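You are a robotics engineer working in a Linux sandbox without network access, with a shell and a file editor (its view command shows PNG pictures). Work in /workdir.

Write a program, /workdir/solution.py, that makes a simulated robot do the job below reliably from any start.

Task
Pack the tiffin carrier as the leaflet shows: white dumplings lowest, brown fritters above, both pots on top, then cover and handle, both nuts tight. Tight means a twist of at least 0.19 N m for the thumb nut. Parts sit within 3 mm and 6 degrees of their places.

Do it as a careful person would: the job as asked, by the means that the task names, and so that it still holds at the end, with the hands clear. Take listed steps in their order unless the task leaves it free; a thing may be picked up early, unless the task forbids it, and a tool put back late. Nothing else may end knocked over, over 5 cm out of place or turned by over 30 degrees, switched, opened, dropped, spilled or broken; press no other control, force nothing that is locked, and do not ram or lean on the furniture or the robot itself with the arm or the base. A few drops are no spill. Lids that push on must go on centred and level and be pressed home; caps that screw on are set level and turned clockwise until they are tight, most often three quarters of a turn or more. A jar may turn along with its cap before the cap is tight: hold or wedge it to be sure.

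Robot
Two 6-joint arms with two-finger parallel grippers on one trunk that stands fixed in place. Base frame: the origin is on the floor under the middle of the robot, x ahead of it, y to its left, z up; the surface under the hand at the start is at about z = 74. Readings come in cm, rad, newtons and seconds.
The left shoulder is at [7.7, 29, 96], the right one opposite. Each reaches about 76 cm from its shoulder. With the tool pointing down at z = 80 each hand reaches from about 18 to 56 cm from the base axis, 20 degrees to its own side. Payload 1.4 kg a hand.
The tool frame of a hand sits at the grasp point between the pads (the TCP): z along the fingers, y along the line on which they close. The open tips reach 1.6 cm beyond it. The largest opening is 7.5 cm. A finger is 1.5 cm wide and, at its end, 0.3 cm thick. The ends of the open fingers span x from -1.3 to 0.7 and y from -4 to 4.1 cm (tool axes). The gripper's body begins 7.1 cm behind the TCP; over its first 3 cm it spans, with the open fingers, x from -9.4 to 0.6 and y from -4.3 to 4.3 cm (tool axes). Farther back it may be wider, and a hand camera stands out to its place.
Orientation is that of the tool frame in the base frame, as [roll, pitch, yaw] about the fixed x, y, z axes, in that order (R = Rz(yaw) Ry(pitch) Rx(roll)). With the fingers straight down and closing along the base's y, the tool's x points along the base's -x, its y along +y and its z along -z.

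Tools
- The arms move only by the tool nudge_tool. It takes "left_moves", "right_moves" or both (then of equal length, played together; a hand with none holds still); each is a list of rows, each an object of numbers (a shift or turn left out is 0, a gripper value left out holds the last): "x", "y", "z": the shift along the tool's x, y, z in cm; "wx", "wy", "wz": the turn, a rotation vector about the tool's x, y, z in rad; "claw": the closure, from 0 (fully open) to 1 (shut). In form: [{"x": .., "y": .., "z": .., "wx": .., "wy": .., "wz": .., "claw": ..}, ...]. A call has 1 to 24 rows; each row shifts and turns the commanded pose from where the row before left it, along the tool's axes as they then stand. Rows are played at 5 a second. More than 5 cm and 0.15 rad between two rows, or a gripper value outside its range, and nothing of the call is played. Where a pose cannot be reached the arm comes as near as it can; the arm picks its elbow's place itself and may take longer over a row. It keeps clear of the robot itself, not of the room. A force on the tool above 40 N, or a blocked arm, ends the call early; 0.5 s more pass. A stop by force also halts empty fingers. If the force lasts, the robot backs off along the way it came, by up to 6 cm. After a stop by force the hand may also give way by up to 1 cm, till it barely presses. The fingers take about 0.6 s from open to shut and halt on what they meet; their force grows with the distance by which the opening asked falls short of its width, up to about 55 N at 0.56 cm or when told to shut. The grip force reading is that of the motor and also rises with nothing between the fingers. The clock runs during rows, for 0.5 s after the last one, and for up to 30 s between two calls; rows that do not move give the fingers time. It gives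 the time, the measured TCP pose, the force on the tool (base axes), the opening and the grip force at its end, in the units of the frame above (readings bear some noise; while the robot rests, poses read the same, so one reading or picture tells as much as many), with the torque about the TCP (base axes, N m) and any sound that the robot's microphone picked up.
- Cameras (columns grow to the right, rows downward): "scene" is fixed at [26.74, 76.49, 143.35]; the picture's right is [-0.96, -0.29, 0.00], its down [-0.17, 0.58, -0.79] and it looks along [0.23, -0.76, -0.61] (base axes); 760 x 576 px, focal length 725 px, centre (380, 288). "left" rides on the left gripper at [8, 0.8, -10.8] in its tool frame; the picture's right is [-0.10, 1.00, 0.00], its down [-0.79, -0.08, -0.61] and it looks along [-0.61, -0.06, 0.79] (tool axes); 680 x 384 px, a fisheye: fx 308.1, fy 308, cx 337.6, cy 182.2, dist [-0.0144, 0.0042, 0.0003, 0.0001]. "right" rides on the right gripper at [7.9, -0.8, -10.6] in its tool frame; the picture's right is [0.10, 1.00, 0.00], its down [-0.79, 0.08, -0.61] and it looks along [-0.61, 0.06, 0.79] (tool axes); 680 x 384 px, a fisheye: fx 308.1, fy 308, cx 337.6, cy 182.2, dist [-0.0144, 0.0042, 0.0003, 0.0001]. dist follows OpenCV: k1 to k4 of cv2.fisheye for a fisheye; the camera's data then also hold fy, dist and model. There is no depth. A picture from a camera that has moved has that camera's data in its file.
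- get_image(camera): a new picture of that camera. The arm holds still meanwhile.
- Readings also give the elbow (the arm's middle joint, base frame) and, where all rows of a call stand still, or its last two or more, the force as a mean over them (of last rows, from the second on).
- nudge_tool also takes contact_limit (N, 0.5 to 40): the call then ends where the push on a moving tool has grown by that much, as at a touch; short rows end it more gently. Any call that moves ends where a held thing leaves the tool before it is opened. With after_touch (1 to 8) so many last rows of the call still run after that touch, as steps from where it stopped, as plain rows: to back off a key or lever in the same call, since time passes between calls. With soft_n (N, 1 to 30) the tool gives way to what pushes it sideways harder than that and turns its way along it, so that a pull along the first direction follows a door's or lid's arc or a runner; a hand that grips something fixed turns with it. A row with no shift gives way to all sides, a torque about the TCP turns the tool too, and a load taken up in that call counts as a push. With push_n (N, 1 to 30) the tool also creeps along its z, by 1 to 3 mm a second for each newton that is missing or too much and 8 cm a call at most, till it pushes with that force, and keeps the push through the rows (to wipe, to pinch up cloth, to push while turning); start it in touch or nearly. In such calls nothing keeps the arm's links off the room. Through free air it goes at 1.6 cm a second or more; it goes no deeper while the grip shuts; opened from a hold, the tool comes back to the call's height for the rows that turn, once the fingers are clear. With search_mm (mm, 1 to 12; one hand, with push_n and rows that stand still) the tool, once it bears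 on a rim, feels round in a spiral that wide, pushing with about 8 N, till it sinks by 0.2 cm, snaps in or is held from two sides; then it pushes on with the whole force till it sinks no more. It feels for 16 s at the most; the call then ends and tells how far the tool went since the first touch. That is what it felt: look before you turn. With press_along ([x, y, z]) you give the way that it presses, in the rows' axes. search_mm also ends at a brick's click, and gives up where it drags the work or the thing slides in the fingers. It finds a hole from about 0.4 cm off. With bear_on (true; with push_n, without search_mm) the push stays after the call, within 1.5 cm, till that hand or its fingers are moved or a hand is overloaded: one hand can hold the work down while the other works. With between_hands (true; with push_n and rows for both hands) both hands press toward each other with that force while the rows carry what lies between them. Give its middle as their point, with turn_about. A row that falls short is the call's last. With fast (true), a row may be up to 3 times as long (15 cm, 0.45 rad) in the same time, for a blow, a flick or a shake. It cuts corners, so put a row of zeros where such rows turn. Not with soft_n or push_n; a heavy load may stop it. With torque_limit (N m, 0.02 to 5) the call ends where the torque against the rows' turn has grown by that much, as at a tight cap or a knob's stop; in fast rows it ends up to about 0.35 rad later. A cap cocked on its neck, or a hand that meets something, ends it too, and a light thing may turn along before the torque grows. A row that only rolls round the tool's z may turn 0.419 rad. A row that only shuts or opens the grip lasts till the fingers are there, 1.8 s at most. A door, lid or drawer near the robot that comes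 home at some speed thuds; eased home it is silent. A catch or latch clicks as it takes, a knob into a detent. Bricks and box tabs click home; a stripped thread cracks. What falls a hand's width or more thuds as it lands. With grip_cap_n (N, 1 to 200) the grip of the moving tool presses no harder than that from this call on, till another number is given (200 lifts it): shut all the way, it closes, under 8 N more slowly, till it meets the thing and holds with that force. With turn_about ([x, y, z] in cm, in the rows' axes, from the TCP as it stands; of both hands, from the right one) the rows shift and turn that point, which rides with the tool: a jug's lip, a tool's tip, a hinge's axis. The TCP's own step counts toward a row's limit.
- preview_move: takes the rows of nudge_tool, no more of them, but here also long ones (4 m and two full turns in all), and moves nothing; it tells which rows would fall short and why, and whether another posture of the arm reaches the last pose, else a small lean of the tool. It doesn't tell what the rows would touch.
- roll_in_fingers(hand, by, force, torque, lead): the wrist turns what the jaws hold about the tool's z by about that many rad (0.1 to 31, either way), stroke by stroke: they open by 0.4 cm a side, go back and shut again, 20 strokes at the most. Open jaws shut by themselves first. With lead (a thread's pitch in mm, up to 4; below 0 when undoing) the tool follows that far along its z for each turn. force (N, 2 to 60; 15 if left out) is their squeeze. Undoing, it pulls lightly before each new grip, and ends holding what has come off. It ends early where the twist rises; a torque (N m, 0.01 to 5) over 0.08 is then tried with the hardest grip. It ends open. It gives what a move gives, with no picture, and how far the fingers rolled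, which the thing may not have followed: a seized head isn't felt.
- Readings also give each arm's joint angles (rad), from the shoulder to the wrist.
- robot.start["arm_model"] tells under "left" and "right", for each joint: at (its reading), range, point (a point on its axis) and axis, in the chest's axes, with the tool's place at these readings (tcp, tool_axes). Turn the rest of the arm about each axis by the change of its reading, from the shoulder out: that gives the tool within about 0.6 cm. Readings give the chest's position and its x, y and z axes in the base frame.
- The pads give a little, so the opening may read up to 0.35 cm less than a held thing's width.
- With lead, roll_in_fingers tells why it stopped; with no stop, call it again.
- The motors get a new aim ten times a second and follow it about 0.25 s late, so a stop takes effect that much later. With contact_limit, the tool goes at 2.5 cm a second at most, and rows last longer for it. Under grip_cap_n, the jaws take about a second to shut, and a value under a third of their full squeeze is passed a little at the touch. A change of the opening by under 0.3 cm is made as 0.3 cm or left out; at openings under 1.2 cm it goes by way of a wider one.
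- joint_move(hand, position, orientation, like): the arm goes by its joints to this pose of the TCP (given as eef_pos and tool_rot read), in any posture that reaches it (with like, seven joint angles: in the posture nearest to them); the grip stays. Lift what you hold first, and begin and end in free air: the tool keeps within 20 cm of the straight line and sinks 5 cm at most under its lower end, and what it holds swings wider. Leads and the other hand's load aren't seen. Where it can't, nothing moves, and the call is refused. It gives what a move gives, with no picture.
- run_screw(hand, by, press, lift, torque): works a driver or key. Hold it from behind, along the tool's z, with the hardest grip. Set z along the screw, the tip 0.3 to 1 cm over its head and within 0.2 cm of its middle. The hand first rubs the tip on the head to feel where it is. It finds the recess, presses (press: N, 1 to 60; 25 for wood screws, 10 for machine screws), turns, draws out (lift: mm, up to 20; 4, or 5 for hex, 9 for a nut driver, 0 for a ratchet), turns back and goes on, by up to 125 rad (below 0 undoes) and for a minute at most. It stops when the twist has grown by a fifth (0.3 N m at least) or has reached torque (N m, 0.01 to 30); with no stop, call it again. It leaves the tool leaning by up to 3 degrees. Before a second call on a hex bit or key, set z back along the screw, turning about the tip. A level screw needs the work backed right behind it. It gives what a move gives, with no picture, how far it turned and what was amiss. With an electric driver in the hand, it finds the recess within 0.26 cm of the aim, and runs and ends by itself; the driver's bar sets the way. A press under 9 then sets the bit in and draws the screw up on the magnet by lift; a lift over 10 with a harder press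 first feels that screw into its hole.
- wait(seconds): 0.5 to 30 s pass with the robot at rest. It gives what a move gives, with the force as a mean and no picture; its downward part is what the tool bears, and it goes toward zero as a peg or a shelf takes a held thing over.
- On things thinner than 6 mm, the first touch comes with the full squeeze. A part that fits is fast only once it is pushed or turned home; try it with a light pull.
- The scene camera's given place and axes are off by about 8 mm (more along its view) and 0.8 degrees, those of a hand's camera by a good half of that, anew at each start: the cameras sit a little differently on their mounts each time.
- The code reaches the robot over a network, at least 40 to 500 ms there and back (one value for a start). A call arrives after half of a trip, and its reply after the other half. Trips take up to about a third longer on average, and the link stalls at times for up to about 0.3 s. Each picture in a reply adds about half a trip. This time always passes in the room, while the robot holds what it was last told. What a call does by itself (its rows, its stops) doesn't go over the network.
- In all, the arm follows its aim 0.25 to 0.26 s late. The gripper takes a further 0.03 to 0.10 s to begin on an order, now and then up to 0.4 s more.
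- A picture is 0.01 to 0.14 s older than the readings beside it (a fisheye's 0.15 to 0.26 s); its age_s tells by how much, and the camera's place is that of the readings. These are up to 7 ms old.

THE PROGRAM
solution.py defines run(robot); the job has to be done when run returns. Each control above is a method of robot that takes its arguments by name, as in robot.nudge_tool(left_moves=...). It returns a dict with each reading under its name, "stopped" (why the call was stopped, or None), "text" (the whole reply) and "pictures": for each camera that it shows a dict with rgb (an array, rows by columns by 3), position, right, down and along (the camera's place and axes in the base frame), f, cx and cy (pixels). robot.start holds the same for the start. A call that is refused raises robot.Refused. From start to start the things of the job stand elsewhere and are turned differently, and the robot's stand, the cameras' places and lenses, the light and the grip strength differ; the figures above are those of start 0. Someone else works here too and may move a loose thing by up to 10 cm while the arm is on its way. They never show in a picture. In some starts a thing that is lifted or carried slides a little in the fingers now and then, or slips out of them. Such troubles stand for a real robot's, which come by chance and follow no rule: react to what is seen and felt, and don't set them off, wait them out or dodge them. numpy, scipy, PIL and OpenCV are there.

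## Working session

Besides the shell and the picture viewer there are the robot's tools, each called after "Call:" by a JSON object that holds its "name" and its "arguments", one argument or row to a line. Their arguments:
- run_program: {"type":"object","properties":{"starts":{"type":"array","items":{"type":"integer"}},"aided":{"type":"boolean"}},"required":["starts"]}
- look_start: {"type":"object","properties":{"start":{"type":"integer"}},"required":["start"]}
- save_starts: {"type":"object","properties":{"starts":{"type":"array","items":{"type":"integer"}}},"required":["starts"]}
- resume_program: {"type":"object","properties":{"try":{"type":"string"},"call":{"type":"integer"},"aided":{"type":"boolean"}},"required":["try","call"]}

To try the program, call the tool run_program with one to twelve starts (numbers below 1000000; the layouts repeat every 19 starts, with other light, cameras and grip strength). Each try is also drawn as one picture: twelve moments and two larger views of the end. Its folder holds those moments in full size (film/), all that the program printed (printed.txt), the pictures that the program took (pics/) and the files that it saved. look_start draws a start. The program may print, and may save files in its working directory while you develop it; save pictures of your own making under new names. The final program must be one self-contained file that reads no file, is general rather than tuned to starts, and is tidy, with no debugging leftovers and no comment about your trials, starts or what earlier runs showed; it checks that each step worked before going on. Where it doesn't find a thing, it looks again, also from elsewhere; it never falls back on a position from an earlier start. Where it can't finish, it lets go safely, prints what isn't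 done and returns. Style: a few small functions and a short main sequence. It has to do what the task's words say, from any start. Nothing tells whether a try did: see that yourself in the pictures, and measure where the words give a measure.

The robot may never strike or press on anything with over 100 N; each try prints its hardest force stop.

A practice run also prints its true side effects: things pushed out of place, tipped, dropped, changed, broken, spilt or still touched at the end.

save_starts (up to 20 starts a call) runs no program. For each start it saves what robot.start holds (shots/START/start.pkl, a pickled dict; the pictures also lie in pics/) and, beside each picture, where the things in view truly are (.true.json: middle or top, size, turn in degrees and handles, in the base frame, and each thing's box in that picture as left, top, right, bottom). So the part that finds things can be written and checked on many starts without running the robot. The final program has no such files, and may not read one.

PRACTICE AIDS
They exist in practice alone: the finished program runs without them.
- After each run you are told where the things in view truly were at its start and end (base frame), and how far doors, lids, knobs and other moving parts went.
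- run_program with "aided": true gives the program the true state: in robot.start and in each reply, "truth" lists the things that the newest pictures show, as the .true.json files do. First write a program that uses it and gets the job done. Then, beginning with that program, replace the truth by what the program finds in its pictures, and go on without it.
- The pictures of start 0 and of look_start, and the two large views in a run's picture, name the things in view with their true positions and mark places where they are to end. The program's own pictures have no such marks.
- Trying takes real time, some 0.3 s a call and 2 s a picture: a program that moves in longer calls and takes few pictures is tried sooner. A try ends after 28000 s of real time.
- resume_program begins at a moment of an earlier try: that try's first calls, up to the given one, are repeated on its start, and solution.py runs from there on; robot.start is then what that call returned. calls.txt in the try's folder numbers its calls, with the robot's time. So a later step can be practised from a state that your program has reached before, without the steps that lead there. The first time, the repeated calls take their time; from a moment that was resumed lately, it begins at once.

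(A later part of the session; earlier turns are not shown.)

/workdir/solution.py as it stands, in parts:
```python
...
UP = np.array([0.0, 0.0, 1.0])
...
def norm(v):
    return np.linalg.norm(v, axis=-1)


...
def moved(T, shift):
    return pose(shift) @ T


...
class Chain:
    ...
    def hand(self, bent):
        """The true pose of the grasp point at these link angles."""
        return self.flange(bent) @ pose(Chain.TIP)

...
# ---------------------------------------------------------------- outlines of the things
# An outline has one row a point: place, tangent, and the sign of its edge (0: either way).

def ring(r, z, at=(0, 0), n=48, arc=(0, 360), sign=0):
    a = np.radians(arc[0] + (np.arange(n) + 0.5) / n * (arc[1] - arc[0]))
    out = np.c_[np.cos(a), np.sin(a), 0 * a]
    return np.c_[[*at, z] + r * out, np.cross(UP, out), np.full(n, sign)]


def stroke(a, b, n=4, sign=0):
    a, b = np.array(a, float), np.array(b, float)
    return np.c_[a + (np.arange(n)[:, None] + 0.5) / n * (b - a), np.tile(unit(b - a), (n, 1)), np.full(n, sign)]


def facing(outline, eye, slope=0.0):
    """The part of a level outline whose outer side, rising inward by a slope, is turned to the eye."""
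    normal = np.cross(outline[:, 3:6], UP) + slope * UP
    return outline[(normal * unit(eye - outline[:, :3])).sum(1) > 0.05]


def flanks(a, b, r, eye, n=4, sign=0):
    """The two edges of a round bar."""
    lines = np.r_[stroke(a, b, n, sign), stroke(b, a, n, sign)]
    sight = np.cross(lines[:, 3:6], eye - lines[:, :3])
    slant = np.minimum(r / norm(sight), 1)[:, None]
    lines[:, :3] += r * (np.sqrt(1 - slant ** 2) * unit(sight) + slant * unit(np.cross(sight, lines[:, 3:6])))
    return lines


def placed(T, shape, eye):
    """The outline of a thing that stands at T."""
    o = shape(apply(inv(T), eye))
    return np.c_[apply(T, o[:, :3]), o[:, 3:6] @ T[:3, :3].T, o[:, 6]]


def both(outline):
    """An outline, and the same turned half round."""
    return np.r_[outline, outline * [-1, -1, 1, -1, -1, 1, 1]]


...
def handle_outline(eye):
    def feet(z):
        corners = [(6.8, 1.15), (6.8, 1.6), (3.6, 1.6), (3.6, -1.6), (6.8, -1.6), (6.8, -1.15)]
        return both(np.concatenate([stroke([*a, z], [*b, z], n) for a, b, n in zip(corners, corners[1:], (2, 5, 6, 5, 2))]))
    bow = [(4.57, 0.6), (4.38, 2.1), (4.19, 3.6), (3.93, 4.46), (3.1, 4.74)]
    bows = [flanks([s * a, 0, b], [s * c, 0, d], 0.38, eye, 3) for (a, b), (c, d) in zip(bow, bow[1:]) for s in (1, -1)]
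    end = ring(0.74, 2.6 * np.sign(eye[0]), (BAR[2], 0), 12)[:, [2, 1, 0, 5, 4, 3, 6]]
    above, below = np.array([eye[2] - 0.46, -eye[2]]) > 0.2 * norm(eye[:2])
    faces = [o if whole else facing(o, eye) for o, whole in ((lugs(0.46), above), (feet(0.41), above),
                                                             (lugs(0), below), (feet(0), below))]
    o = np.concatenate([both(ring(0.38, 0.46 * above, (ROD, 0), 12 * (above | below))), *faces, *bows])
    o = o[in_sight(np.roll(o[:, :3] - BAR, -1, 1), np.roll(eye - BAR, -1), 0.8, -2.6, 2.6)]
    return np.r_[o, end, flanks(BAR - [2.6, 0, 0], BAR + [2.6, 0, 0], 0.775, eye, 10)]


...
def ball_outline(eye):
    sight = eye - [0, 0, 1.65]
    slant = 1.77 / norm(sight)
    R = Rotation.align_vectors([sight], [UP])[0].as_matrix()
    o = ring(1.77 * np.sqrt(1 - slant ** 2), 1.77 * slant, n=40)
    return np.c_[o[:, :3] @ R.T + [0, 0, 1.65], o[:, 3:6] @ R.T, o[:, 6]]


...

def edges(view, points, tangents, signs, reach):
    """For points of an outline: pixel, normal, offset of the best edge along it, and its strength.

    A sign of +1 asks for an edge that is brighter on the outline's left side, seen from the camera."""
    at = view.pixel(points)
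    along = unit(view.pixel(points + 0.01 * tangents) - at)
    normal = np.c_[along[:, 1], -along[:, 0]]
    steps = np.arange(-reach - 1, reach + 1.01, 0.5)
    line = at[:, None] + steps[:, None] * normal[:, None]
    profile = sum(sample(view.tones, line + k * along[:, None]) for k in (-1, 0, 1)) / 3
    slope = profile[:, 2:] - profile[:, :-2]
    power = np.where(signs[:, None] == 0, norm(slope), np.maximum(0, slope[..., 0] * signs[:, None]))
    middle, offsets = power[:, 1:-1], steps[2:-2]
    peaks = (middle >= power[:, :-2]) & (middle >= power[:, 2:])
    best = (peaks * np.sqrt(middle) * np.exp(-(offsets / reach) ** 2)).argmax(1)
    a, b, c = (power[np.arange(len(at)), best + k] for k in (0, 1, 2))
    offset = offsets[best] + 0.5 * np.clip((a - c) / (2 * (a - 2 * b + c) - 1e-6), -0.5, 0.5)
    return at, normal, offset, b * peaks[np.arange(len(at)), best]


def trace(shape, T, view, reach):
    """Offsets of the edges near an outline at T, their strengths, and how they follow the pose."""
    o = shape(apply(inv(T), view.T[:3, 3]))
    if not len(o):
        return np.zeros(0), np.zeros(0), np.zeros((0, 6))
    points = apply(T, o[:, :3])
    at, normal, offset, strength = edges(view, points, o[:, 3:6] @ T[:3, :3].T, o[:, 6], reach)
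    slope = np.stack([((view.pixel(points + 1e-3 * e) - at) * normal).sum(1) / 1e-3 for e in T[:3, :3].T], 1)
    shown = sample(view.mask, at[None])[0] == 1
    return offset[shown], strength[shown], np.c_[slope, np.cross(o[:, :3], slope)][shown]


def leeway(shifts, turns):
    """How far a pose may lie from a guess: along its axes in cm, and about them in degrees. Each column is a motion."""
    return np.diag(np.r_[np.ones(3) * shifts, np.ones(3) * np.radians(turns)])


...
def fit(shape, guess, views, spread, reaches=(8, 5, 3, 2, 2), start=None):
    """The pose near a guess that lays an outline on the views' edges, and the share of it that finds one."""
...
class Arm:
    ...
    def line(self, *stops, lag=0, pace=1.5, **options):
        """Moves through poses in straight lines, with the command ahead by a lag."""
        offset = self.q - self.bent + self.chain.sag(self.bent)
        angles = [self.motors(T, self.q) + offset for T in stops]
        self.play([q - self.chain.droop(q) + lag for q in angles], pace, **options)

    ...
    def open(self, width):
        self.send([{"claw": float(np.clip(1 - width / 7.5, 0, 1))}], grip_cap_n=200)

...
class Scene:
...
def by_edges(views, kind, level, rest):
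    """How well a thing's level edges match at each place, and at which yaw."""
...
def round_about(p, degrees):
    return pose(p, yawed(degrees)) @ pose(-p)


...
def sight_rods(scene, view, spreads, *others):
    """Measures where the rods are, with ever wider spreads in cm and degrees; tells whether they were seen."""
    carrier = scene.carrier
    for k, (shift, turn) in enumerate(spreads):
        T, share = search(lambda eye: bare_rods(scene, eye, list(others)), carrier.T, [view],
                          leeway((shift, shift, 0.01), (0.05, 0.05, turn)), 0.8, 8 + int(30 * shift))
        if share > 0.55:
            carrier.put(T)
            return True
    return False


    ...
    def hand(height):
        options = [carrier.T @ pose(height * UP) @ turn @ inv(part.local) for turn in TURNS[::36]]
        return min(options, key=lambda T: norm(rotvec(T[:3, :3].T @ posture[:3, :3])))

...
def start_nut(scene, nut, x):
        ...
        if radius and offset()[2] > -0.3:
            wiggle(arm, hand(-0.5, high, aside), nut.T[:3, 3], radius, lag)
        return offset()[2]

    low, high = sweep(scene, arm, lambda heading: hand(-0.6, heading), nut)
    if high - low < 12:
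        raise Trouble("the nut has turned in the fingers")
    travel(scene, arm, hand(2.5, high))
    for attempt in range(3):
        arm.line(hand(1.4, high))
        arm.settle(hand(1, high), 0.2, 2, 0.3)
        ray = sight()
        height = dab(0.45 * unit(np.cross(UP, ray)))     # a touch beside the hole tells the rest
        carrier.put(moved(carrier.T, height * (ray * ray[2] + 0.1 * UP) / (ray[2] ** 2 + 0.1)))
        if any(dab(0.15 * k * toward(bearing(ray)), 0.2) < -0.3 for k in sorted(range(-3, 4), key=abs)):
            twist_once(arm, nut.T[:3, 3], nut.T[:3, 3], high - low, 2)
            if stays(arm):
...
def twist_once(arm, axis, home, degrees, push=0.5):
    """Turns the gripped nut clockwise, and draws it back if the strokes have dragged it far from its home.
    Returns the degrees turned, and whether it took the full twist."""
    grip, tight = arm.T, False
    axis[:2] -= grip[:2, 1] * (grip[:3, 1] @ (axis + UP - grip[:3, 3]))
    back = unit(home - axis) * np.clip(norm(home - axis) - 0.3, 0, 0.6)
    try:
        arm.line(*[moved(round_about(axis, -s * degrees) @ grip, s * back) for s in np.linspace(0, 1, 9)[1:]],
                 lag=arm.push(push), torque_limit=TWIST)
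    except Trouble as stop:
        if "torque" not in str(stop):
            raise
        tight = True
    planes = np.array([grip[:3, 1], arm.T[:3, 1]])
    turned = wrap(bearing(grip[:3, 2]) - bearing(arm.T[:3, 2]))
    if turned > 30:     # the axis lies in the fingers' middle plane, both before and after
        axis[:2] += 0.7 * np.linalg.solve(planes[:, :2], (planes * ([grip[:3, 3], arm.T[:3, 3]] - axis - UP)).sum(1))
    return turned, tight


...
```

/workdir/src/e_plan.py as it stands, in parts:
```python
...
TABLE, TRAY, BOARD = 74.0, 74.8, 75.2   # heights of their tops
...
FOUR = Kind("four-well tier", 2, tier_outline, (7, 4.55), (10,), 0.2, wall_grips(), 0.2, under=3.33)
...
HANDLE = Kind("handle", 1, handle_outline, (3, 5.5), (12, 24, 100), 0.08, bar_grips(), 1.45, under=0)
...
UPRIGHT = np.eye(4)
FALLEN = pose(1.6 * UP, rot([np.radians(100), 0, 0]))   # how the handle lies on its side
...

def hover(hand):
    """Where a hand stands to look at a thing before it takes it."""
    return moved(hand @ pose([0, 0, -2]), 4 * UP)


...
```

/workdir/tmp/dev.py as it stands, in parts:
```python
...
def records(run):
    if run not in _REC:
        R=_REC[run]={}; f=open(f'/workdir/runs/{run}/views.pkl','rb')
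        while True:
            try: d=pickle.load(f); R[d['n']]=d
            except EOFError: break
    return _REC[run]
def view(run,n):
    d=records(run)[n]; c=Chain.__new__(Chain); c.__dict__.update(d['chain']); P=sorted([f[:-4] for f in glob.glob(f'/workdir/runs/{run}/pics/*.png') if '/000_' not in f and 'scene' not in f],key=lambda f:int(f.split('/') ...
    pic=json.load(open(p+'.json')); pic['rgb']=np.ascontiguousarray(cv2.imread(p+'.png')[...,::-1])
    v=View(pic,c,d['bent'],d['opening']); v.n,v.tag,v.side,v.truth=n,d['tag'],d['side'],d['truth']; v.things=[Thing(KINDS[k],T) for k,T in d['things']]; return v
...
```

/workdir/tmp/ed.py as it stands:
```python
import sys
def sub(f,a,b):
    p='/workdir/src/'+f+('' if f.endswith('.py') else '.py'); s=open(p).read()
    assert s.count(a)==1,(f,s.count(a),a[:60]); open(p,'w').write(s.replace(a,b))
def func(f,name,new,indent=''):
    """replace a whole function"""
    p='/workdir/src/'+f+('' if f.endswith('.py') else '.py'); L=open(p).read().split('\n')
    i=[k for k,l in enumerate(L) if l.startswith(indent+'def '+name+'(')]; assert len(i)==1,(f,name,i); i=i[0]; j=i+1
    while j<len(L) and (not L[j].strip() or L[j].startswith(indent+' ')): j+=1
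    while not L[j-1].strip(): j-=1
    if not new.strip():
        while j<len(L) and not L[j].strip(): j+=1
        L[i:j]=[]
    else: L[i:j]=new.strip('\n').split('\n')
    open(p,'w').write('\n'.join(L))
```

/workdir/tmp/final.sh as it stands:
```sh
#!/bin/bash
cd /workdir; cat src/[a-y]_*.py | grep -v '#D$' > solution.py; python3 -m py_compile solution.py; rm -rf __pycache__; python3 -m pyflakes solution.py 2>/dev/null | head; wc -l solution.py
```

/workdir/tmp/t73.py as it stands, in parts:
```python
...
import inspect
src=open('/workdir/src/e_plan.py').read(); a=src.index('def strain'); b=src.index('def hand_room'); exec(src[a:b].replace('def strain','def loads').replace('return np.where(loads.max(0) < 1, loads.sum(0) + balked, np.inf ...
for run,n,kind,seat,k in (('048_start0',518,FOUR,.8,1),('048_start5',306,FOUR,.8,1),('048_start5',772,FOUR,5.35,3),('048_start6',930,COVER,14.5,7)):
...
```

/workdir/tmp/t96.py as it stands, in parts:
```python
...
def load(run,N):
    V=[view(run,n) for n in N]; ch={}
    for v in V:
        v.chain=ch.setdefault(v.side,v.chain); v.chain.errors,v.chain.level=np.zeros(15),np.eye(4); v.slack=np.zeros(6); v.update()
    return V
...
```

```bash
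cd /workdir; cat > tmp/reg.py <<'E'
import sys; sys.path.insert(0,'tmp')
from dev import *
run='066_start86'; R=records(run); out=[]
for n in [n for n in sorted(R) if R[n]['tag']!='tour'][::9]:
    v=view(run,n)
    for t in v.things:
        if norm(t.T[:2,3]-v.hand[:2,3])<14:
            T,s=fit(t.kind.outline,t.T,[v],leeway(.3,1)); out.append(np.r_[T[:3,3],s])
V=[view(run,n) for n in sorted(R)[:6]]
for k,r in (FOUR,UPRIGHT),(HANDLE,FALLEN),(HANDLE,UPRIGHT): out.append(np.r_[by_edges(V,k,BOARD,r)[0].max(),0,0,len(k.cloud)])
print(len(out),'%.6f'%np.abs(out).sum())
E
python3 tmp/reg.py
cat > tmp/e3.py <<'E'
import sys; sys.path.insert(0,'tmp')
from ed import *
b='b_edges'
sub(b,'place, tangent, and the sign of its edge (0: either way).','its place and its tangent.')
sub(b,'arc=(0, 360), sign=0):','arc=(0, 360)):')
sub(b,'np.cross(UP, out), np.full(n, sign)]','np.cross(UP, out)]')
sub(b,'def stroke(a, b, n=4, sign=0):','def stroke(a, b, n=4):')
sub(b,'(n, 1)), np.full(n, sign)]','(n, 1))]')
sub(b,'eye, n=4, sign=0):','eye, n=4):')
sub(b,'stroke(a, b, n, sign), stroke(b, a, n, sign)','stroke(a, b, n), stroke(b, a, n)')
sub(b,'@ T[:3, :3].T, o[:, 6]]','@ T[:3, :3].T]')
sub(b,'[-1, -1, 1, -1, -1, 1, 1]','[-1, -1, 1, -1, -1, 1]')
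sub(b,'[2, 1, 0, 5, 4, 3, 6]','[2, 1, 0, 5, 4, 3]')
sub(b,'@ R.T, o[:, 6]]','@ R.T]')
sub(b,'''tangents, signs, reach):
    """For points of an outline: pixel, normal, offset of the best edge along it, and its strength.

    A sign of +1 asks for an edge that is brighter on the outline's left side, seen from the camera."""''','''tangents, reach):
    """For points of an outline: pixel, normal, offset of the best edge along it, and its strength."""''')
sub(b,'''    slope = profile[:, 2:] - profile[:, :-2]
    power = np.where(signs[:, None] == 0, norm(slope), np.maximum(0, slope[..., 0] * signs[:, None]))
''','''    power = norm(profile[:, 2:] - profile[:, :-2])
''')
sub(b,'T[:3, :3].T, o[:, 6], reach)','T[:3, :3].T, reach)')
import re
for f in ('b_edges','f_find'):
    p=f'src/{f}.py'; s=open(p).read(); open(p,'w').write(s.replace('[:, 3:6]','[:, 3:]'))
p='src/e_plan.py'; s=open(p).read(); print(repr(s[s.index('def hover')-60:s.index('def hover')]))
E
python3 tmp/e3.py; python3 tmp/reg.py; bash tmp/final.sh; grep -n "zeros((0, 7\|, 7))" solution.py; cat > tmp/undef.py <<'E'
import symtable,builtins
s=open('/workdir/solution.py').read(); top=symtable.symtable(s,'s','exec'); G={x.get_name() for x in top.get_symbols() if x.is_assigned() or x.is_imported() or x.is_namespace()}; used=set()
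def walk(t):
    for x in t.get_symbols():
        if x.is_global() and x.is_referenced():
            used.add(x.get_name())
            if x.get_name() not in G and not hasattr(builtins,x.get_name()): print('undefined',x.get_name(),t.get_name())
        if t.get_type()=='function' and x.is_local() and not x.is_referenced() and not any(x.get_name() in [y.get_name() for y in c.get_symbols()] for c in t.get_children()) and x.get_name()!='_': print('unused local',x.get_name(),t.get_name())
    for c in t.get_children(): walk(c)
walk(top); print('unused',G-used)
E
python3 tmp/undef.py; grep -n -B3 "^def hover" solution.py; awk 'length>125' solution.py | wc -l
```

```text
122 18527.204474
'):\n    return np.unravel_index(cost.argmin(), cost.shape)\n\n\n'
122 18527.243964
2122 solution.py
486:        keys = list({k.pt: k for k in self.sift.detect(image, cv2.erode(clear, np.ones((7, 7))))
unused local .0 genexpr
unused local y clear
unused local eye rods_outline
unused local z feet
unused local n drum
unused local .0 genexpr
unused local .0 genexpr
unused local .0 genexpr
unused local normal trace
unused local .0 genexpr
unused local .0 genexpr
unused local T by_lugs
unused local chain paper
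unused local lag line
unused local offset line
unused local low round_grips
unused local height disc_grips
unused local grip bar_grips
unused local holder on
unused local kinds on
unused local .0 genexpr
unused local .0 genexpr
unused local but obstacles
unused local .0 genexpr
unused local opening clearance
unused local .0 genexpr
unused local near hand_costs
unused local .0 genexpr
unused local .0 genexpr
unused local .0 genexpr
unused local .0 genexpr
unused local .0 genexpr
unused local .0 genexpr
unused local .0 genexpr
unused local .0 genexpr
unused local .0 genexpr
unused local offsets floor_map
unused local field floor_map
unused local .0 genexpr
unused local .0 genexpr
unused local .0 genexpr
unused local .0 genexpr
unused local .0 genexpr
unused local T wiggle
unused local about wiggle
unused local radius wiggle
unused local k sight_rods
unused local .0 genexpr
unused local foot put_away
unused local others resting
unused local on_side resting
unused local later shift
unused local .0 genexpr
unused local .0 genexpr
unused local place_costs bring
unused local abreast bring
unused local height hand
unused local spots place_costs
unused local cameras place_costs
unused local turn place_costs
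unused local .0 genexpr
unused local arm well_costs
unused local well well_costs
unused local tier well_costs
unused local kind hardest_first
unused local .0 genexpr
unused local allowed fill
unused local done fill
unused local .0 genexpr
unused local attempt start_nut
unused local .0 genexpr
unused local .0 genexpr
unused local degrees twist_once
unused local back twist_once
unused local .0 genexpr
unused local .0 genexpr
unused local .0 genexpr
unused {'run'}
984-    return np.unravel_index(cost.argmin(), cost.shape)
985-
986-
987:def hover(hand):
9
```

```bash
cd /workdir; python3 - <<'E'
import sys; sys.path.insert(0,'tmp')
from ed import *
sub('g_act','for k, (shift, turn) in enumerate(spreads):','for shift, turn in spreads:')
sub('i_nuts','    for attempt in range(3):','    for _ in range(3):')
E
bash tmp/final.sh; python3 tmp/undef.py | grep -v "unused local"; rm -rf old/src068; cp -r src old/src068; cp solution.py old/solution068.py
```

```text
2122 solution.py
unused {'run'}
```

Call:
{"name": "run_program", "arguments": {
  "starts": [95,96,103,104]
}}

```text
start 95: the program ran to its end; ended at 2312 s after 1478 calls; force stops 0; side effects: none; picture: runs/068_start95/film.png
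truly, at the start (base frame, cm): tiffin carrier middle [65.3, -10.2, 82.5], turned -83.0 degrees; four-well tier middle [70.2, 28.3, 77.4], turned -128.0 degrees; rice dumpling middle [50.7, 2.0, 76.4], turned 171.0 degrees; rice dumpling middle [48.7, -6.4, 76.4], turned -90.0 degrees; rice dumpling middle [51.7, -13.1, 76.4], turned 3.0 degrees; rice dumpling middle [48.7, -19.2, 76.4], turned -90.0 degrees; four-well tier middle [46.2, 24.5, 77.5], turned -86.0 degrees; unniyappam fritter middle [39.7, 1.5, 76.4], turned 55.0 degrees; unniyappam fritter middle [42.3, -6.4, 76.4], turned -90.0 degrees; unniyappam fritter middle [42.3, -12.8, 76.4], turned -90.0 degrees; unniyappam fritter middle [39.7, -18.2, 76.4], turned 85.0 degrees; two-well tier middle [67.1, -50.5, 77.5], turned -131.0 degrees; chutney pot middle [68.8, 9.4, 77.0], turned -74.0 degrees; chutney pot middle [58.3, 5.4, 76.5], turned -28.0 degrees; carrier cover middle [42.8, -45.3, 76.4], turned 105.0 degrees; carrying handle middle [60.1, -30.3, 78.0], turned 0.0 degrees
truly, at the end (base frame, cm): tiffin carrier middle [65.5, -10.1, 82.5], turned -88.0 degrees; four-well tier middle [65.6, -10.1, 81.7], turned 93.0 degrees; four-well tier middle [65.4, -10.2, 77.1], turned 92.0 degrees; two-well tier middle [65.5, -10.2, 86.3], turned -88.0 degrees; carrier cover middle [65.5, -10.1, 89.8], turned 92.0 degrees; carrying handle middle [65.6, -10.2, 92.2], turned 92.0 degrees; thumb nut middle [65.2, -1.7, 90.7], turned -7.0 degrees; thumb nut middle [65.9, -18.5, 90.7], turned -106.0 degrees; handle board middle [55.0, -41.4, 74.6], turned -90.0 degrees; tier board middle [54.7, 21.1, 74.6], turned -86.0 degrees
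The carrier is packed.

start 96: the program ran to its end; ended at 2483 s after 1583 calls; force stops 0; side effects: none; picture: runs/068_start96/film.png
truly, at the start (base frame, cm): tiffin carrier middle [63.5, -18.2, 82.5], turned -73.0 degrees; four-well tier middle [65.8, 28.8, 77.5], turned 106.0 degrees; rice dumpling middle [49.0, -4.6, 76.4], turned -93.0 degrees; rice dumpling middle [48.7, -11.0, 76.4], turned -93.0 degrees; rice dumpling middle [48.3, -17.3, 76.4], turned -93.0 degrees; rice dumpling middle [46.9, -24.7, 76.4], turned 148.0 degrees; four-well tier middle [44.5, 30.3, 77.5], turned 99.0 degrees; unniyappam fritter middle [40.4, -4.9, 76.4], turned 90.0 degrees; unniyappam fritter middle [42.3, -10.6, 76.4], turned -93.0 degrees; unniyappam fritter middle [41.9, -17.0, 76.4], turned -93.0 degrees; unniyappam fritter middle [41.5, -23.4, 76.4], turned -93.0 degrees; two-well tier middle [66.8, -52.1, 77.5], turned -170.0 degrees; chutney pot middle [70.8, 13.1, 77.0], turned 98.0 degrees; chutney pot middle [62.9, 9.9, 77.0], turned -26.0 degrees; carrier cover middle [42.4, -58.9, 76.4], turned -4.0 degrees; carrying handle middle [51.9, -34.6, 78.0], turned -4.0 degrees
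truly, at the end (base frame, cm): tiffin carrier middle [63.9, -18.1, 82.5], turned -81.0 degrees; four-well tier middle [63.8, -18.0, 81.7], turned -81.0 degrees; four-well tier middle [63.8, -18.1, 77.1], turned -81.0 degrees; two-well tier middle [63.8, -18.0, 86.3], turned -81.0 degrees; carrier cover middle [63.8, -18.1, 89.8], turned 99.0 degrees; carrying handle middle [63.9, -18.2, 92.2], turned -82.0 degrees; thumb nut middle [62.6, -9.8, 90.7], turned -119.0 degrees; thumb nut middle [65.2, -26.4, 90.7], turned 179.0 degrees; handle board middle [52.8, -46.9, 74.6], turned -92.0 degrees; snack board middle [45.3, -13.9, 74.4], turned -93.0 degrees
Trouble with the handle: the carrier is not where it was expected.
The carrier is packed.

start 103: the program ran to its end; ended at 2812 s after 1583 calls; force stops 0; side effects: none; picture: runs/068_start103/film.png
truly, at the start (base frame, cm): tiffin carrier middle [66.6, -10.8, 82.5], turned -87.0 degrees; four-well tier middle [73.8, 24.1, 77.4], turned 68.0 degrees; rice dumpling middle [52.4, -2.2, 76.4], turned -159.0 degrees; rice dumpling middle [53.1, -11.9, 76.4], turned -88.0 degrees; rice dumpling middle [53.4, -18.3, 76.4], turned -88.0 degrees; rice dumpling middle [53.7, -24.7, 76.4], turned -88.0 degrees; four-well tier middle [45.6, 29.9, 77.5], turned -101.0 degrees; unniyappam fritter middle [46.4, -5.7, 76.4], turned -88.0 degrees; unniyappam fritter middle [46.7, -12.1, 76.4], turned -88.0 degrees; unniyappam fritter middle [44.3, -20.1, 76.4], turned -173.0 degrees; unniyappam fritter middle [46.0, -27.7, 76.4], turned -134.0 degrees; two-well tier middle [71.1, -55.0, 77.5], turned 22.0 degrees; chutney pot middle [72.3, 7.5, 77.0], turned 80.0 degrees; chutney pot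 middle [52.4, 13.6, 77.0], turned 37.0 degrees; carrier cover middle [50.4, -52.3, 76.4], turned -86.0 degrees; carrying handle middle [50.9, -37.9, 78.0], turned -178.0 degrees
truly, at the end (base frame, cm): tiffin carrier middle [66.2, -11.0, 82.5], turned -86.0 degrees; four-well tier middle [66.2, -11.1, 81.7], turned -86.0 degrees; four-well tier middle [66.2, -11.1, 77.1], turned 94.0 degrees; two-well tier middle [66.3, -11.1, 86.3], turned 94.0 degrees; carrier cover middle [66.2, -11.1, 89.8], turned -86.0 degrees; carrying handle middle [66.4, -11.1, 92.2], turned -86.0 degrees; thumb nut middle [65.7, -2.7, 90.7], turned -142.0 degrees; thumb nut middle [66.8, -19.4, 90.7], turned -108.0 degrees; handle board middle [58.3, -47.7, 74.6], turned -86.0 degrees
Trouble with the cover: the cover has turned in the fingers.
The carrier is packed.

start 104: the program ran to its end; ended at 2127 s after 1446 calls; force stops 0; side effects: none; picture: runs/068_start104/film.png
truly, at the start (base frame, cm): tiffin carrier middle [58.5, -13.5, 82.5], turned -100.0 degrees; four-well tier middle [63.7, 33.1, 77.5], turned -110.0 degrees; rice dumpling middle [43.7, 7.0, 75.7], turned 92.0 degrees; rice dumpling middle [43.6, -5.6, 76.4], turned -119.0 degrees; rice dumpling middle [42.4, -12.7, 76.4], turned -19.0 degrees; rice dumpling middle [45.0, -20.9, 76.4], turned -140.0 degrees; four-well tier middle [40.8, 27.1, 77.5], turned -87.0 degrees; unniyappam fritter middle [35.8, -0.1, 76.4], turned -168.0 degrees; unniyappam fritter middle [34.8, -5.9, 76.4], turned -178.0 degrees; unniyappam fritter middle [36.5, -15.1, 76.4], turned -88.0 degrees; unniyappam fritter middle [36.6, -21.5, 76.4], turned -88.0 degrees; two-well tier middle [59.8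, -46.5, 77.5], turned 66.0 degrees; chutney pot middle [64.9, 12.8, 77.0], turned 108.0 degrees; chutney pot middle [52.7, 14.4, 77.0], turned -100.0 degrees; carrier cover middle [36.6, -52.4, 76.4], turned -87.0 degrees; carrying handle middle [56.1, -28.9, 78.0], turned -1.0 degrees
truly, at the end (base frame, cm): tiffin carrier middle [60.2, -12.8, 82.5], turned -114.0 degrees; four-well tier middle [60.3, -12.9, 81.7], turned 67.0 degrees; four-well tier middle [60.2, -12.8, 77.1], turned -114.0 degrees; two-well tier middle [60.2, -12.8, 86.3], turned 66.0 degrees; carrier cover middle [60.3, -12.7, 89.8], turned -114.0 degrees; carrying handle middle [60.4, -12.8, 92.2], turned 66.0 degrees; thumb nut middle [63.6, -5.1, 90.7], turned 134.0 degrees; thumb nut middle [56.9, -20.5, 90.7], turned 25.0 degrees; handle board middle [47.7, -42.6, 74.6], turned -89.0 degrees; tier board middle [49.2, 23.4, 74.6], turned -87.0 degrees; snack board middle [39.6, -11.7, 74.4], turned -88.0 degrees
Trouble with the middle tier: the four-well tier has turned in the fingers.
The carrier is packed.
```

```bash
cd /workdir; sed -n '1240,1256p' runs/068_start104/calls.txt | cut -c1-260; ls runs/068_start104/pics | tail -14 | tr '\n' ' '; ls runs/068_start104/film
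```

```text
1240 1761.4 s nudge_tool
1241 1762.3 s nudge_tool
1242 1763.2 s nudge_tool
1243 1768.2 s nudge_tool
1244 1769.2 s nudge_tool
1245 1773.1 s nudge_tool
1246 1774.1 s nudge_tool
1247 1778.4 s nudge_tool
1248 1779.4 s nudge_tool
1249 1783.2 s nudge_tool
1250 1784.1 s nudge_tool
1251 1785.1 s nudge_tool
1252 1790.1 s nudge_tool
1253 1791.0 s nudge_tool
1254 1792.2 s nudge_tool
1255 1793.5 s nudge_tool
1256 1798.9 s nudge_tool
948_right.json 948_right.png 955_right.json 955_right.png 963_right.json 963_right.png 980_right.json 980_right.png 984_right.json 984_right.png 990_left.json 990_left.png 995_left.json 995_left.png 00_0s.png
01_46s.png
02_94s.png
03_194s.png
04_303s.png
05_466s.png
06_755s.png
07_932s.png
08_1148s.png
09_1415s.png
10_1745s.png
11_2127s.png
```

View /workdir/runs/068_start104/film.png

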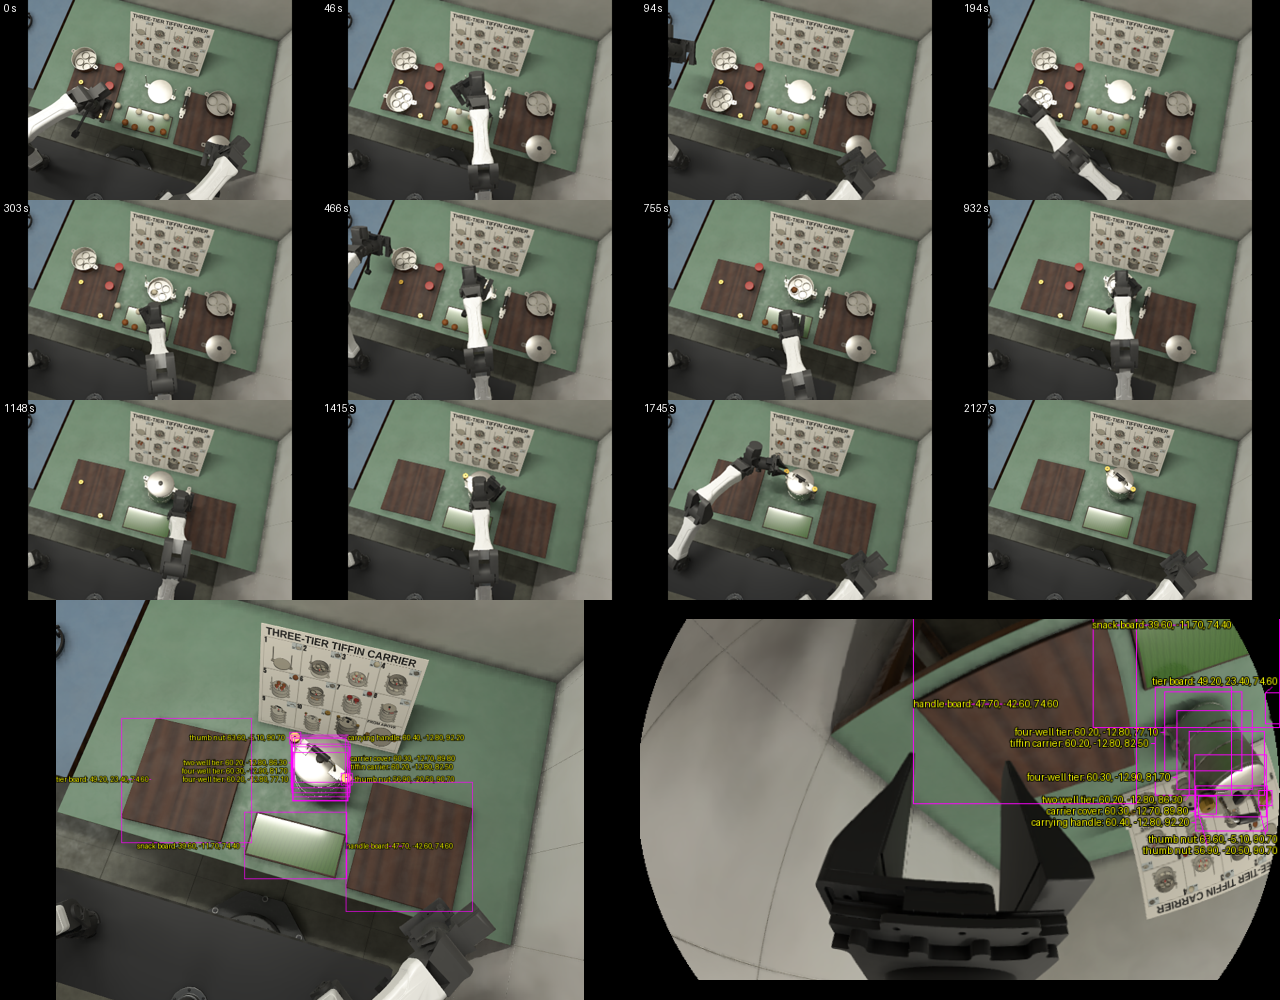

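```bash
cd /workdir; python3 - <<'E'
import json,glob
for s in (104,96,95):
    print('==',s)
    F=sorted(glob.glob(f'runs/068_start{s}/pics/*.json'),key=lambda f:int(f.split('/')[-1].split('_')[0]))[-18:]
    for f in F:
        d=json.load(open(f)); print(f.split('/')[-1],[round(x,1) for x in d['position']],[round(x,2) for x in d['along']])
E
```

```text
== 104
1065_left.json [43.2, 22.7, 92.8] [0.57, 0.53, -0.63]
1071_left.json [36.7, 24.9, 83.4] [0.92, 0.39, -0.02]
1084_left.json [37.6, 25.6, 81.5] [0.92, 0.39, -0.02]
1095_left.json [45.8, -4.6, 94.7] [1.0, -0.07, 0.0]
1117_right.json [41.0, -12.5, 103.4] [0.93, -0.03, -0.36]
1121_right.json [41.0, -12.4, 103.4] [0.93, -0.04, -0.36]
1128_right.json [53.7, -35.0, 94.9] [0.27, 0.96, 0.08]
1208_right.json [40.9, -12.4, 103.3] [0.93, -0.05, -0.36]
1216_left.json [46.7, -8.4, 91.3] [0.92, 0.2, 0.34]
1328_right.json [42.6, -12.3, 103.3] [0.93, -0.05, -0.36]
1335_right.json [53.9, -33.8, 96.8] [0.25, 0.97, -0.06]
1374_right.json [43.5, -7.6, 103.4] [0.9, -0.26, -0.36]
1384_left.json [50.0, -4.7, 91.7] [0.93, -0.03, 0.36]
1446_right.json [43.2, -7.7, 103.6] [0.89, -0.26, -0.37]
1454_right.json [53.9, -33.4, 96.9] [0.25, 0.97, -0.06]
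1472_right.json [43.0, -7.0, 103.6] [0.89, -0.28, -0.37]
1480_left.json [50.7, -3.8, 91.5] [0.93, -0.09, 0.35]
1502_right.json [43.2, -6.9, 103.1] [0.88, -0.29, -0.38]
== 96
1121_right.json [46.6, 4.5, 81.4] [0.65, 0.76, 0.03]
1129_right.json [50.5, -18.4, 94.8] [0.76, 0.65, 0.03]
1157_right.json [46.1, -23.2, 103.2] [0.89, 0.31, -0.34]
1163_right.json [46.1, -23.2, 103.1] [0.89, 0.31, -0.34]
1170_right.json [58.5, -38.0, 94.9] [0.49, 0.87, 0.08]
1289_right.json [46.1, -23.6, 103.3] [0.89, 0.31, -0.34]
1297_left.json [48.2, -9.1, 90.7] [0.95, -0.06, 0.32]
1435_right.json [46.4, -23.5, 103.3] [0.89, 0.31, -0.34]
1442_right.json [58.8, -38.3, 94.8] [0.49, 0.87, 0.09]
1460_right.json [46.2, -23.3, 103.1] [0.89, 0.29, -0.35]
1470_left.json [49.4, -8.3, 90.8] [0.94, -0.11, 0.32]
1521_right.json [46.6, -22.4, 103.2] [0.9, 0.26, -0.34]
1529_right.json [58.7, -38.3, 95.0] [0.49, 0.86, 0.08]
1586_right.json [46.4, -22.2, 103.0] [0.91, 0.24, -0.34]
1593_right.json [51.5, -17.8, 92.9] [0.78, 0.58, 0.24]
1613_right.json [46.3, -21.7, 103.0] [0.91, 0.22, -0.34]
1620_right.json [59.3, -38.9, 93.0] [0.42, 0.88, 0.22]
1642_right.json [46.3, -21.7, 103.4] [0.91, 0.22, -0.34]
== 95
1075_left.json [37.1, 6.0, 92.6] [0.75, 0.21, -0.63]
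1082_left.json [33.9, 16.8, 81.2] [0.89, -0.45, 0.1]
1091_left.json [35.3, 16.2, 80.0] [0.88, -0.46, 0.11]
1101_left.json [50.2, -2.8, 93.8] [0.99, 0.07, 0.12]
1126_right.json [46.0, -13.5, 103.5] [0.92, 0.21, -0.32]
1130_right.json [45.6, -13.6, 103.2] [0.92, 0.21, -0.34]
1138_right.json [61.0, -30.9, 93.8] [0.35, 0.91, 0.23]
1248_right.json [45.5, -13.8, 103.7] [0.93, 0.2, -0.32]
1257_left.json [51.4, -5.3, 91.5] [0.92, 0.21, 0.35]
1376_right.json [45.7, -13.6, 103.7] [0.93, 0.19, -0.32]
1384_right.json [61.0, -31.0, 93.7] [0.35, 0.91, 0.23]
1434_right.json [45.1, -13.1, 103.8] [0.94, 0.14, -0.32]
1441_left.json [52.1, -4.0, 91.5] [0.93, 0.15, 0.34]
1478_right.json [44.8, -12.8, 103.2] [0.93, 0.13, -0.34]
1485_right.json [60.6, -30.9, 91.9] [0.33, 0.88, 0.35]
1506_right.json [44.9, -12.8, 103.7] [0.94, 0.14, -0.32]
1513_left.json [52.3, -4.1, 90.8] [0.93, 0.16, 0.34]
1538_right.json [44.8, -12.7, 103.4] [0.93, 0.13, -0.34]
```

```bash
cd /workdir; python3 - <<'E'
import sys; sys.path.insert(0,'tmp')
from ed import *
sub('i_nuts','''        arm.line(*[moved(round_about(axis, -s * degrees) @ grip, s * back) for s in np.linspace(0, 1, 9)[1:]],
''','''        arm.line(*[moved(round_about(axis, -a) @ grip, back) for a in np.linspace(0, degrees, 9)[1:]],
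''')
sub('i_nuts','- 0.3, 0, 0.6)','- 0.3, 0, 0.7)')
E
bash tmp/final.sh; python3 tmp/undef.py | grep -v "unused local"; diff solution.py old/solution068.py; cp -r src old/src069; cp solution.py old/solution069.py
```

```text
2122 solution.py
unused {'run'}
1973c1973
<     back = unit(home - axis) * np.clip(norm(home - axis) - 0.3, 0, 0.7)
---
>     back = unit(home - axis) * np.clip(norm(home - axis) - 0.3, 0, 0.6)
1975c1975
<         arm.line(*[moved(round_about(axis, -a) @ grip, back) for a in np.linspace(0, degrees, 9)[1:]],
---
>         arm.line(*[moved(round_about(axis, -s * degrees) @ grip, s * back) for s in np.linspace(0, 1, 9)[1:]],
```

Call:
{"name": "run_program", "arguments": {
  "starts": [123,114,99,100,102,107]
}}

```text
start 123: the program ran to its end; ended at 2176 s after 1533 calls; force stops 0; side effects: none; picture: runs/069_start123/film.png
truly, at the start (base frame, cm): tiffin carrier middle [58.5, -13.5, 82.5], turned -100.0 degrees; four-well tier middle [63.7, 33.1, 77.5], turned -111.0 degrees; rice dumpling middle [43.7, 7.0, 75.7], turned 92.0 degrees; rice dumpling middle [43.6, -5.6, 76.4], turned -119.0 degrees; rice dumpling middle [42.4, -12.7, 76.4], turned -19.0 degrees; rice dumpling middle [45.0, -20.9, 76.4], turned -140.0 degrees; four-well tier middle [40.9, 27.1, 77.5], turned -88.0 degrees; unniyappam fritter middle [35.8, -0.1, 76.4], turned -168.0 degrees; unniyappam fritter middle [34.8, -5.9, 76.4], turned -178.0 degrees; unniyappam fritter middle [36.5, -15.1, 76.4], turned -89.0 degrees; unniyappam fritter middle [36.6, -21.5, 76.4], turned -89.0 degrees; two-well tier middle [59.7, -46.5, 77.5], turned 66.0 degrees; chutney pot middle [64.9, 12.8, 77.0], turned 108.0 degrees; chutney pot middle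 [52.7, 14.4, 77.0], turned -100.0 degrees; carrier cover middle [36.6, -52.5, 76.4], turned -87.0 degrees; carrying handle middle [56.1, -28.9, 78.0], turned -1.0 degrees
truly, at the end (base frame, cm): tiffin carrier middle [60.1, -11.7, 82.5], turned -109.0 degrees; four-well tier middle [60.2, -11.7, 81.7], turned 71.0 degrees; four-well tier middle [60.0, -11.7, 77.1], turned -109.0 degrees; two-well tier middle [60.0, -11.7, 86.3], turned 71.0 degrees; carrier cover middle [60.1, -11.7, 89.8], turned -109.0 degrees; carrying handle middle [60.2, -11.8, 92.2], turned 71.0 degrees; thumb nut middle [62.8, -3.8, 90.7], turned -154.0 degrees; thumb nut middle [57.3, -19.7, 90.7], turned 36.0 degrees; handle board middle [47.7, -42.6, 74.6], turned -89.0 degrees; tier board middle [49.2, 23.4, 74.6], turned -88.0 degrees; snack board middle [39.6, -11.7, 74.4], turned -89.0 degrees
Trouble with the pots: stopped in row 5 (right hand): the held thing left the tool; the commanded pose is now the measured one.
The carrier is packed.

start 114: the program ran to its end; ended at 2405 s after 1487 calls; force stops 0; side effects: none; picture: runs/069_start114/film.png
truly, at the start (base frame, cm): tiffin carrier middle [65.3, -10.2, 82.5], turned -83.0 degrees; four-well tier middle [70.2, 28.4, 77.4], turned -128.0 degrees; rice dumpling middle [50.7, 2.0, 76.4], turned 171.0 degrees; rice dumpling middle [48.7, -6.3, 76.4], turned -90.0 degrees; rice dumpling middle [51.7, -13.1, 76.4], turned 3.0 degrees; rice dumpling middle [48.7, -19.1, 76.4], turned -90.0 degrees; four-well tier middle [46.2, 24.5, 77.5], turned -86.0 degrees; unniyappam fritter middle [39.7, 1.6, 76.4], turned 55.0 degrees; unniyappam fritter middle [42.3, -6.3, 76.4], turned -90.0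 degrees; unniyappam fritter middle [42.3, -12.7, 76.4], turned -90.0 degrees; unniyappam fritter middle [39.7, -18.2, 76.4], turned 85.0 degrees; two-well tier middle [67.2, -50.5, 77.5], turned -131.0 degrees; chutney pot middle [68.8, 9.4, 77.0], turned -74.0 degrees; chutney pot middle [58.3, 5.4, 76.5], turned -28.0 degrees; carrier cover middle [42.8, -45.3, 76.4], turned 105.0 degrees; carrying handle middle [60.1, -30.3, 78.0], turned 0.0 degrees
truly, at the end (base frame, cm): tiffin carrier middle [66.4, -9.3, 82.5], turned -90.0 degrees; four-well tier middle [66.3, -9.3, 81.7], turned 90.0 degrees; four-well tier middle [66.3, -9.3, 77.1], turned 90.0 degrees; two-well tier middle [66.4, -9.4, 86.3], turned -90.0 degrees; carrier cover middle [66.4, -9.3, 89.8], turned 90.0 degrees; carrying handle middle [66.5, -9.3, 92.2], turned 90.0 degrees; thumb nut middle [66.4, -0.9, 90.7], turned -7.0 degrees; thumb nut middle [66.4, -17.7, 90.7], turned -146.0 degrees; handle board middle [55.0, -41.4, 74.6], turned -90.0 degrees; tier board middle [54.7, 21.1, 74.6], turned -86.0 degrees
Trouble with the top tier: stopped in row 3 (right hand): the held thing left the tool; the commanded pose is now the measured one.
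The carrier is packed.

start 99: the program ran to its end; ended at 1936 s after 1322 calls; force stops 0; side effects: carrier fritter broken; picture: runs/069_start99/film.png
truly, at the start (base frame, cm): tiffin carrier middle [51.9, -15.1, 82.5], turned -83.0 degrees; four-well tier middle [54.8, 19.8, 77.5], turned -10.0 degrees; rice dumpling middle [38.7, -10.0, 76.4], turned -90.0 degrees; rice dumpling middle [38.7, -16.4, 76.4], turned -90.0 degrees; rice dumpling middle [38.7, -22.8, 76.4], turned -90.0 degrees; rice dumpling middle [38.7, -29.2, 76.4], turned -90.0 degrees; four-well tier middle [31.7, 25.3, 77.5], turned -118.0 degrees; unniyappam fritter middle [32.3, -10.0, 76.4], turned -90.0 degrees; unniyappam fritter middle [29.7, -19.9, 76.4], turned -149.0 degrees; unniyappam fritter middle [31.0, -26.6, 76.4], turned 164.0 degrees; unniyappam fritter middle [29.6, -33.6, 76.1], turned 131.0 degrees; two-well tier middle [55.9, -61.8, 77.5], turned -138.0 degrees; chutney pot middle [55.7, 0.2, 77.0], turned 124.0 degrees; chutney pot middle [45.7, 1.3, 77.0], turned -88.0 degrees; carrier cover middle [35.3, -53.7, 76.4], turned -91.0 degrees; carrying handle middle [48.8, -38.9, 78.0], turned -1.0 degrees
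truly, at the end (base frame, cm): tiffin carrier middle [51.9, -15.6, 82.5], turned -84.0 degrees; four-well tier middle [51.9, -15.5, 81.7], turned -83.0 degrees; four-well tier middle [51.8, -15.6, 77.1], turned -84.0 degrees; two-well tier middle [51.8, -15.6, 86.3], turned -84.0 degrees; carrier cover middle [51.9, -15.7, 89.8], turned -84.0 degrees; carrying handle middle [52.0, -15.7, 92.2], turned 96.0 degrees; thumb nut middle [51.0, -7.3, 90.7], turned -128.0 degrees; thumb nut middle [52.7, -24.0, 90.7], turned -154.0 degrees; handle board middle [43.5, -50.0, 74.6], turned -91.0 degrees; snack board middle [35.5, -19.5, 74.4], turned -90.0 degrees; tier board middle [43.3, 12.4, 74.6], turned -88.0 degrees
The carrier is packed.

start 100: the program ran to its end; ended at 2050 s after 1358 calls; force stops 0; side effects: none; picture: runs/069_start100/film.png
truly, at the start (base frame, cm): tiffin carrier middle [57.0, -10.7, 82.5], turned -90.0 degrees; four-well tier middle [63.5, 33.5, 77.5], turned 127.0 degrees; rice dumpling middle [45.0, 1.9, 76.4], turned -159.0 degrees; rice dumpling middle [44.2, -7.5, 76.4], turned -100.0 degrees; rice dumpling middle [42.8, -12.5, 76.4], turned -90.0 degrees; rice dumpling middle [42.8, -18.9, 76.4], turned -90.0 degrees; four-well tier middle [35.6, 32.1, 77.5], turned -67.0 degrees; unniyappam fritter middle [35.5, 1.1, 76.4], turned -85.0 degrees; unniyappam fritter middle [36.4, -6.2, 76.4], turned -90.0 degrees; unniyappam fritter middle [36.4, -12.6, 76.4], turned -90.0 degrees; unniyappam fritter middle [36.4, -19.0, 76.4], turned -90.0 degrees; two-well tier middle [61.3, -42.6, 77.5], turned -86.0 degrees; chutney pot middle [66.4, 10.5, 76.7], turned -164.0 degrees; chutney pot middle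 [46.1, 14.4, 77.0], turned -170.0 degrees; carrier cover middle [38.4, -44.6, 76.4], turned -145.0 degrees; carrying handle middle [55.6, -26.9, 78.0], turned -163.0 degrees
truly, at the end (base frame, cm): tiffin carrier middle [57.0, -10.8, 82.5], turned -91.0 degrees; four-well tier middle [57.0, -10.9, 81.7], turned -91.0 degrees; four-well tier middle [56.9, -10.9, 77.1], turned 89.0 degrees; two-well tier middle [56.8, -10.9, 86.3], turned -91.0 degrees; carrier cover middle [56.8, -10.8, 89.8], turned -91.0 degrees; carrying handle middle [57.0, -10.9, 92.2], turned -91.0 degrees; thumb nut middle [57.1, -2.4, 90.7], turned 59.0 degrees; thumb nut middle [56.8, -19.2, 90.7], turned 19.0 degrees; handle board middle [50.2, -39.5, 74.6], turned -90.0 degrees; tier board middle [49.5, 22.6, 74.6], turned -88.0 degrees
The carrier is packed.

start 102: the program ran to its end; ended at 1971 s after 1294 calls; force stops 0; side effects: none; picture: runs/069_start102/film.png
truly, at the start (base frame, cm): tiffin carrier middle [52.0, -12.8, 82.5], turned -92.0 degrees; four-well tier middle [55.6, 33.7, 77.5], turned -76.0 degrees; rice dumpling middle [38.0, 0.5, 76.4], turned -122.0 degrees; rice dumpling middle [38.6, -4.9, 76.4], turned -90.0 degrees; rice dumpling middle [38.6, -11.3, 76.4], turned -90.0 degrees; rice dumpling middle [38.6, -17.7, 76.4], turned -90.0 degrees; four-well tier middle [36.9, 25.2, 77.5], turned -89.0 degrees; unniyappam fritter middle [32.3, 1.5, 76.4], turned -90.0 degrees; unniyappam fritter middle [32.2, -4.9, 76.4], turned -90.0 degrees; unniyappam fritter middle [32.2, -11.3, 76.4], turned -90.0 degrees; unniyappam fritter middle [29.5, -17.9, 76.4], turned -127.0 degrees; two-well tier middle [59.2, -49.2, 77.5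], turned 14.0 degrees; chutney pot middle [58.7, 15.3, 77.0], turned 141.0 degrees; chutney pot middle [50.9, 17.6, 77.0], turned -174.0 degrees; carrier cover middle [34.4, -43.5, 76.4], turned 2.0 degrees; carrying handle middle [49.3, -31.6, 78.0], turned 2.0 degrees
truly, at the end (base frame, cm): tiffin carrier middle [51.9, -13.0, 82.5], turned -93.0 degrees; four-well tier middle [51.9, -13.0, 81.7], turned -93.0 degrees; four-well tier middle [51.9, -13.0, 77.1], turned -93.0 degrees; two-well tier middle [51.9, -13.1, 86.3], turned 87.0 degrees; carrier cover middle [51.8, -13.0, 89.8], turned 87.0 degrees; carrying handle middle [52.0, -13.1, 92.2], turned 87.0 degrees; thumb nut middle [52.3, -4.6, 90.7], turned 88.0 degrees; thumb nut middle [51.5, -21.4, 90.7], turned -133.0 degrees; handle board middle [44.7, -43.0, 74.6], turned -88.0 degrees; tier board middle [45.1, 21.3, 74.6], turned -89.0 degrees
The carrier is packed.

start 107: the program ran to its end; ended at 2468 s after 1706 calls; force stops 0; side effects: none; picture: runs/069_start107/film.png
truly, at the start (base frame, cm): tiffin carrier middle [65.0, -13.0, 82.5], turned -87.0 degrees; four-well tier middle [70.5, 24.6, 77.5], turned 169.0 degrees; rice dumpling middle [49.2, -6.2, 76.4], turned -85.0 degrees; rice dumpling middle [49.8, -12.6, 76.4], turned -85.0 degrees; rice dumpling middle [50.4, -18.9, 76.4], turned -85.0 degrees; rice dumpling middle [50.9, -25.3, 76.4], turned -85.0 degrees; four-well tier middle [42.7, 26.7, 77.5], turned -129.0 degrees; unniyappam fritter middle [39.6, 3.1, 75.6], turned 125.0 degrees; unniyappam fritter middle [43.4, -13.1, 76.4], turned -85.0 degrees; unniyappam fritter middle [44.0, -19.5, 76.4], turned -85.0 degrees; unniyappam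 fritter middle [37.0, -27.6, 75.7], turned 23.0 degrees; two-well tier middle [70.8, -52.3, 77.5], turned 43.0 degrees; chutney pot middle [64.1, 6.8, 77.0], turned 123.0 degrees; chutney pot middle [56.5, 8.6, 77.0], turned -92.0 degrees; carrier cover middle [43.6, -53.9, 76.4], turned 35.0 degrees; carrying handle middle [54.7, -35.3, 78.0], turned 174.0 degrees
truly, at the end (base frame, cm): tiffin carrier middle [65.3, -13.2, 82.5], turned -93.0 degrees; four-well tier middle [65.3, -13.2, 81.7], turned 87.0 degrees; four-well tier middle [65.3, -13.2, 77.1], turned 87.0 degrees; two-well tier middle [65.2, -13.1, 86.3], turned 87.0 degrees; carrier cover middle [65.4, -13.1, 89.8], turned 87.0 degrees; carrying handle middle [65.4, -13.2, 92.2], turned -93.0 degrees; thumb nut middle [65.8, -4.8, 90.7], turned 114.0 degrees; thumb nut middle [64.9, -21.5, 90.7], turned 102.0 degrees; handle board middle [55.3, -49.1, 74.6], turned -85.0 degrees; snack board middle [46.9, -16.0, 74.4], turned -85.0 degrees
Trouble with the middle tier: the four-well tier sits oddly in the hand.
Trouble with the handle: the carrier is not where it was expected.
Trouble with the handle: the carrier is not where it was expected.
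The carrier is packed.
```

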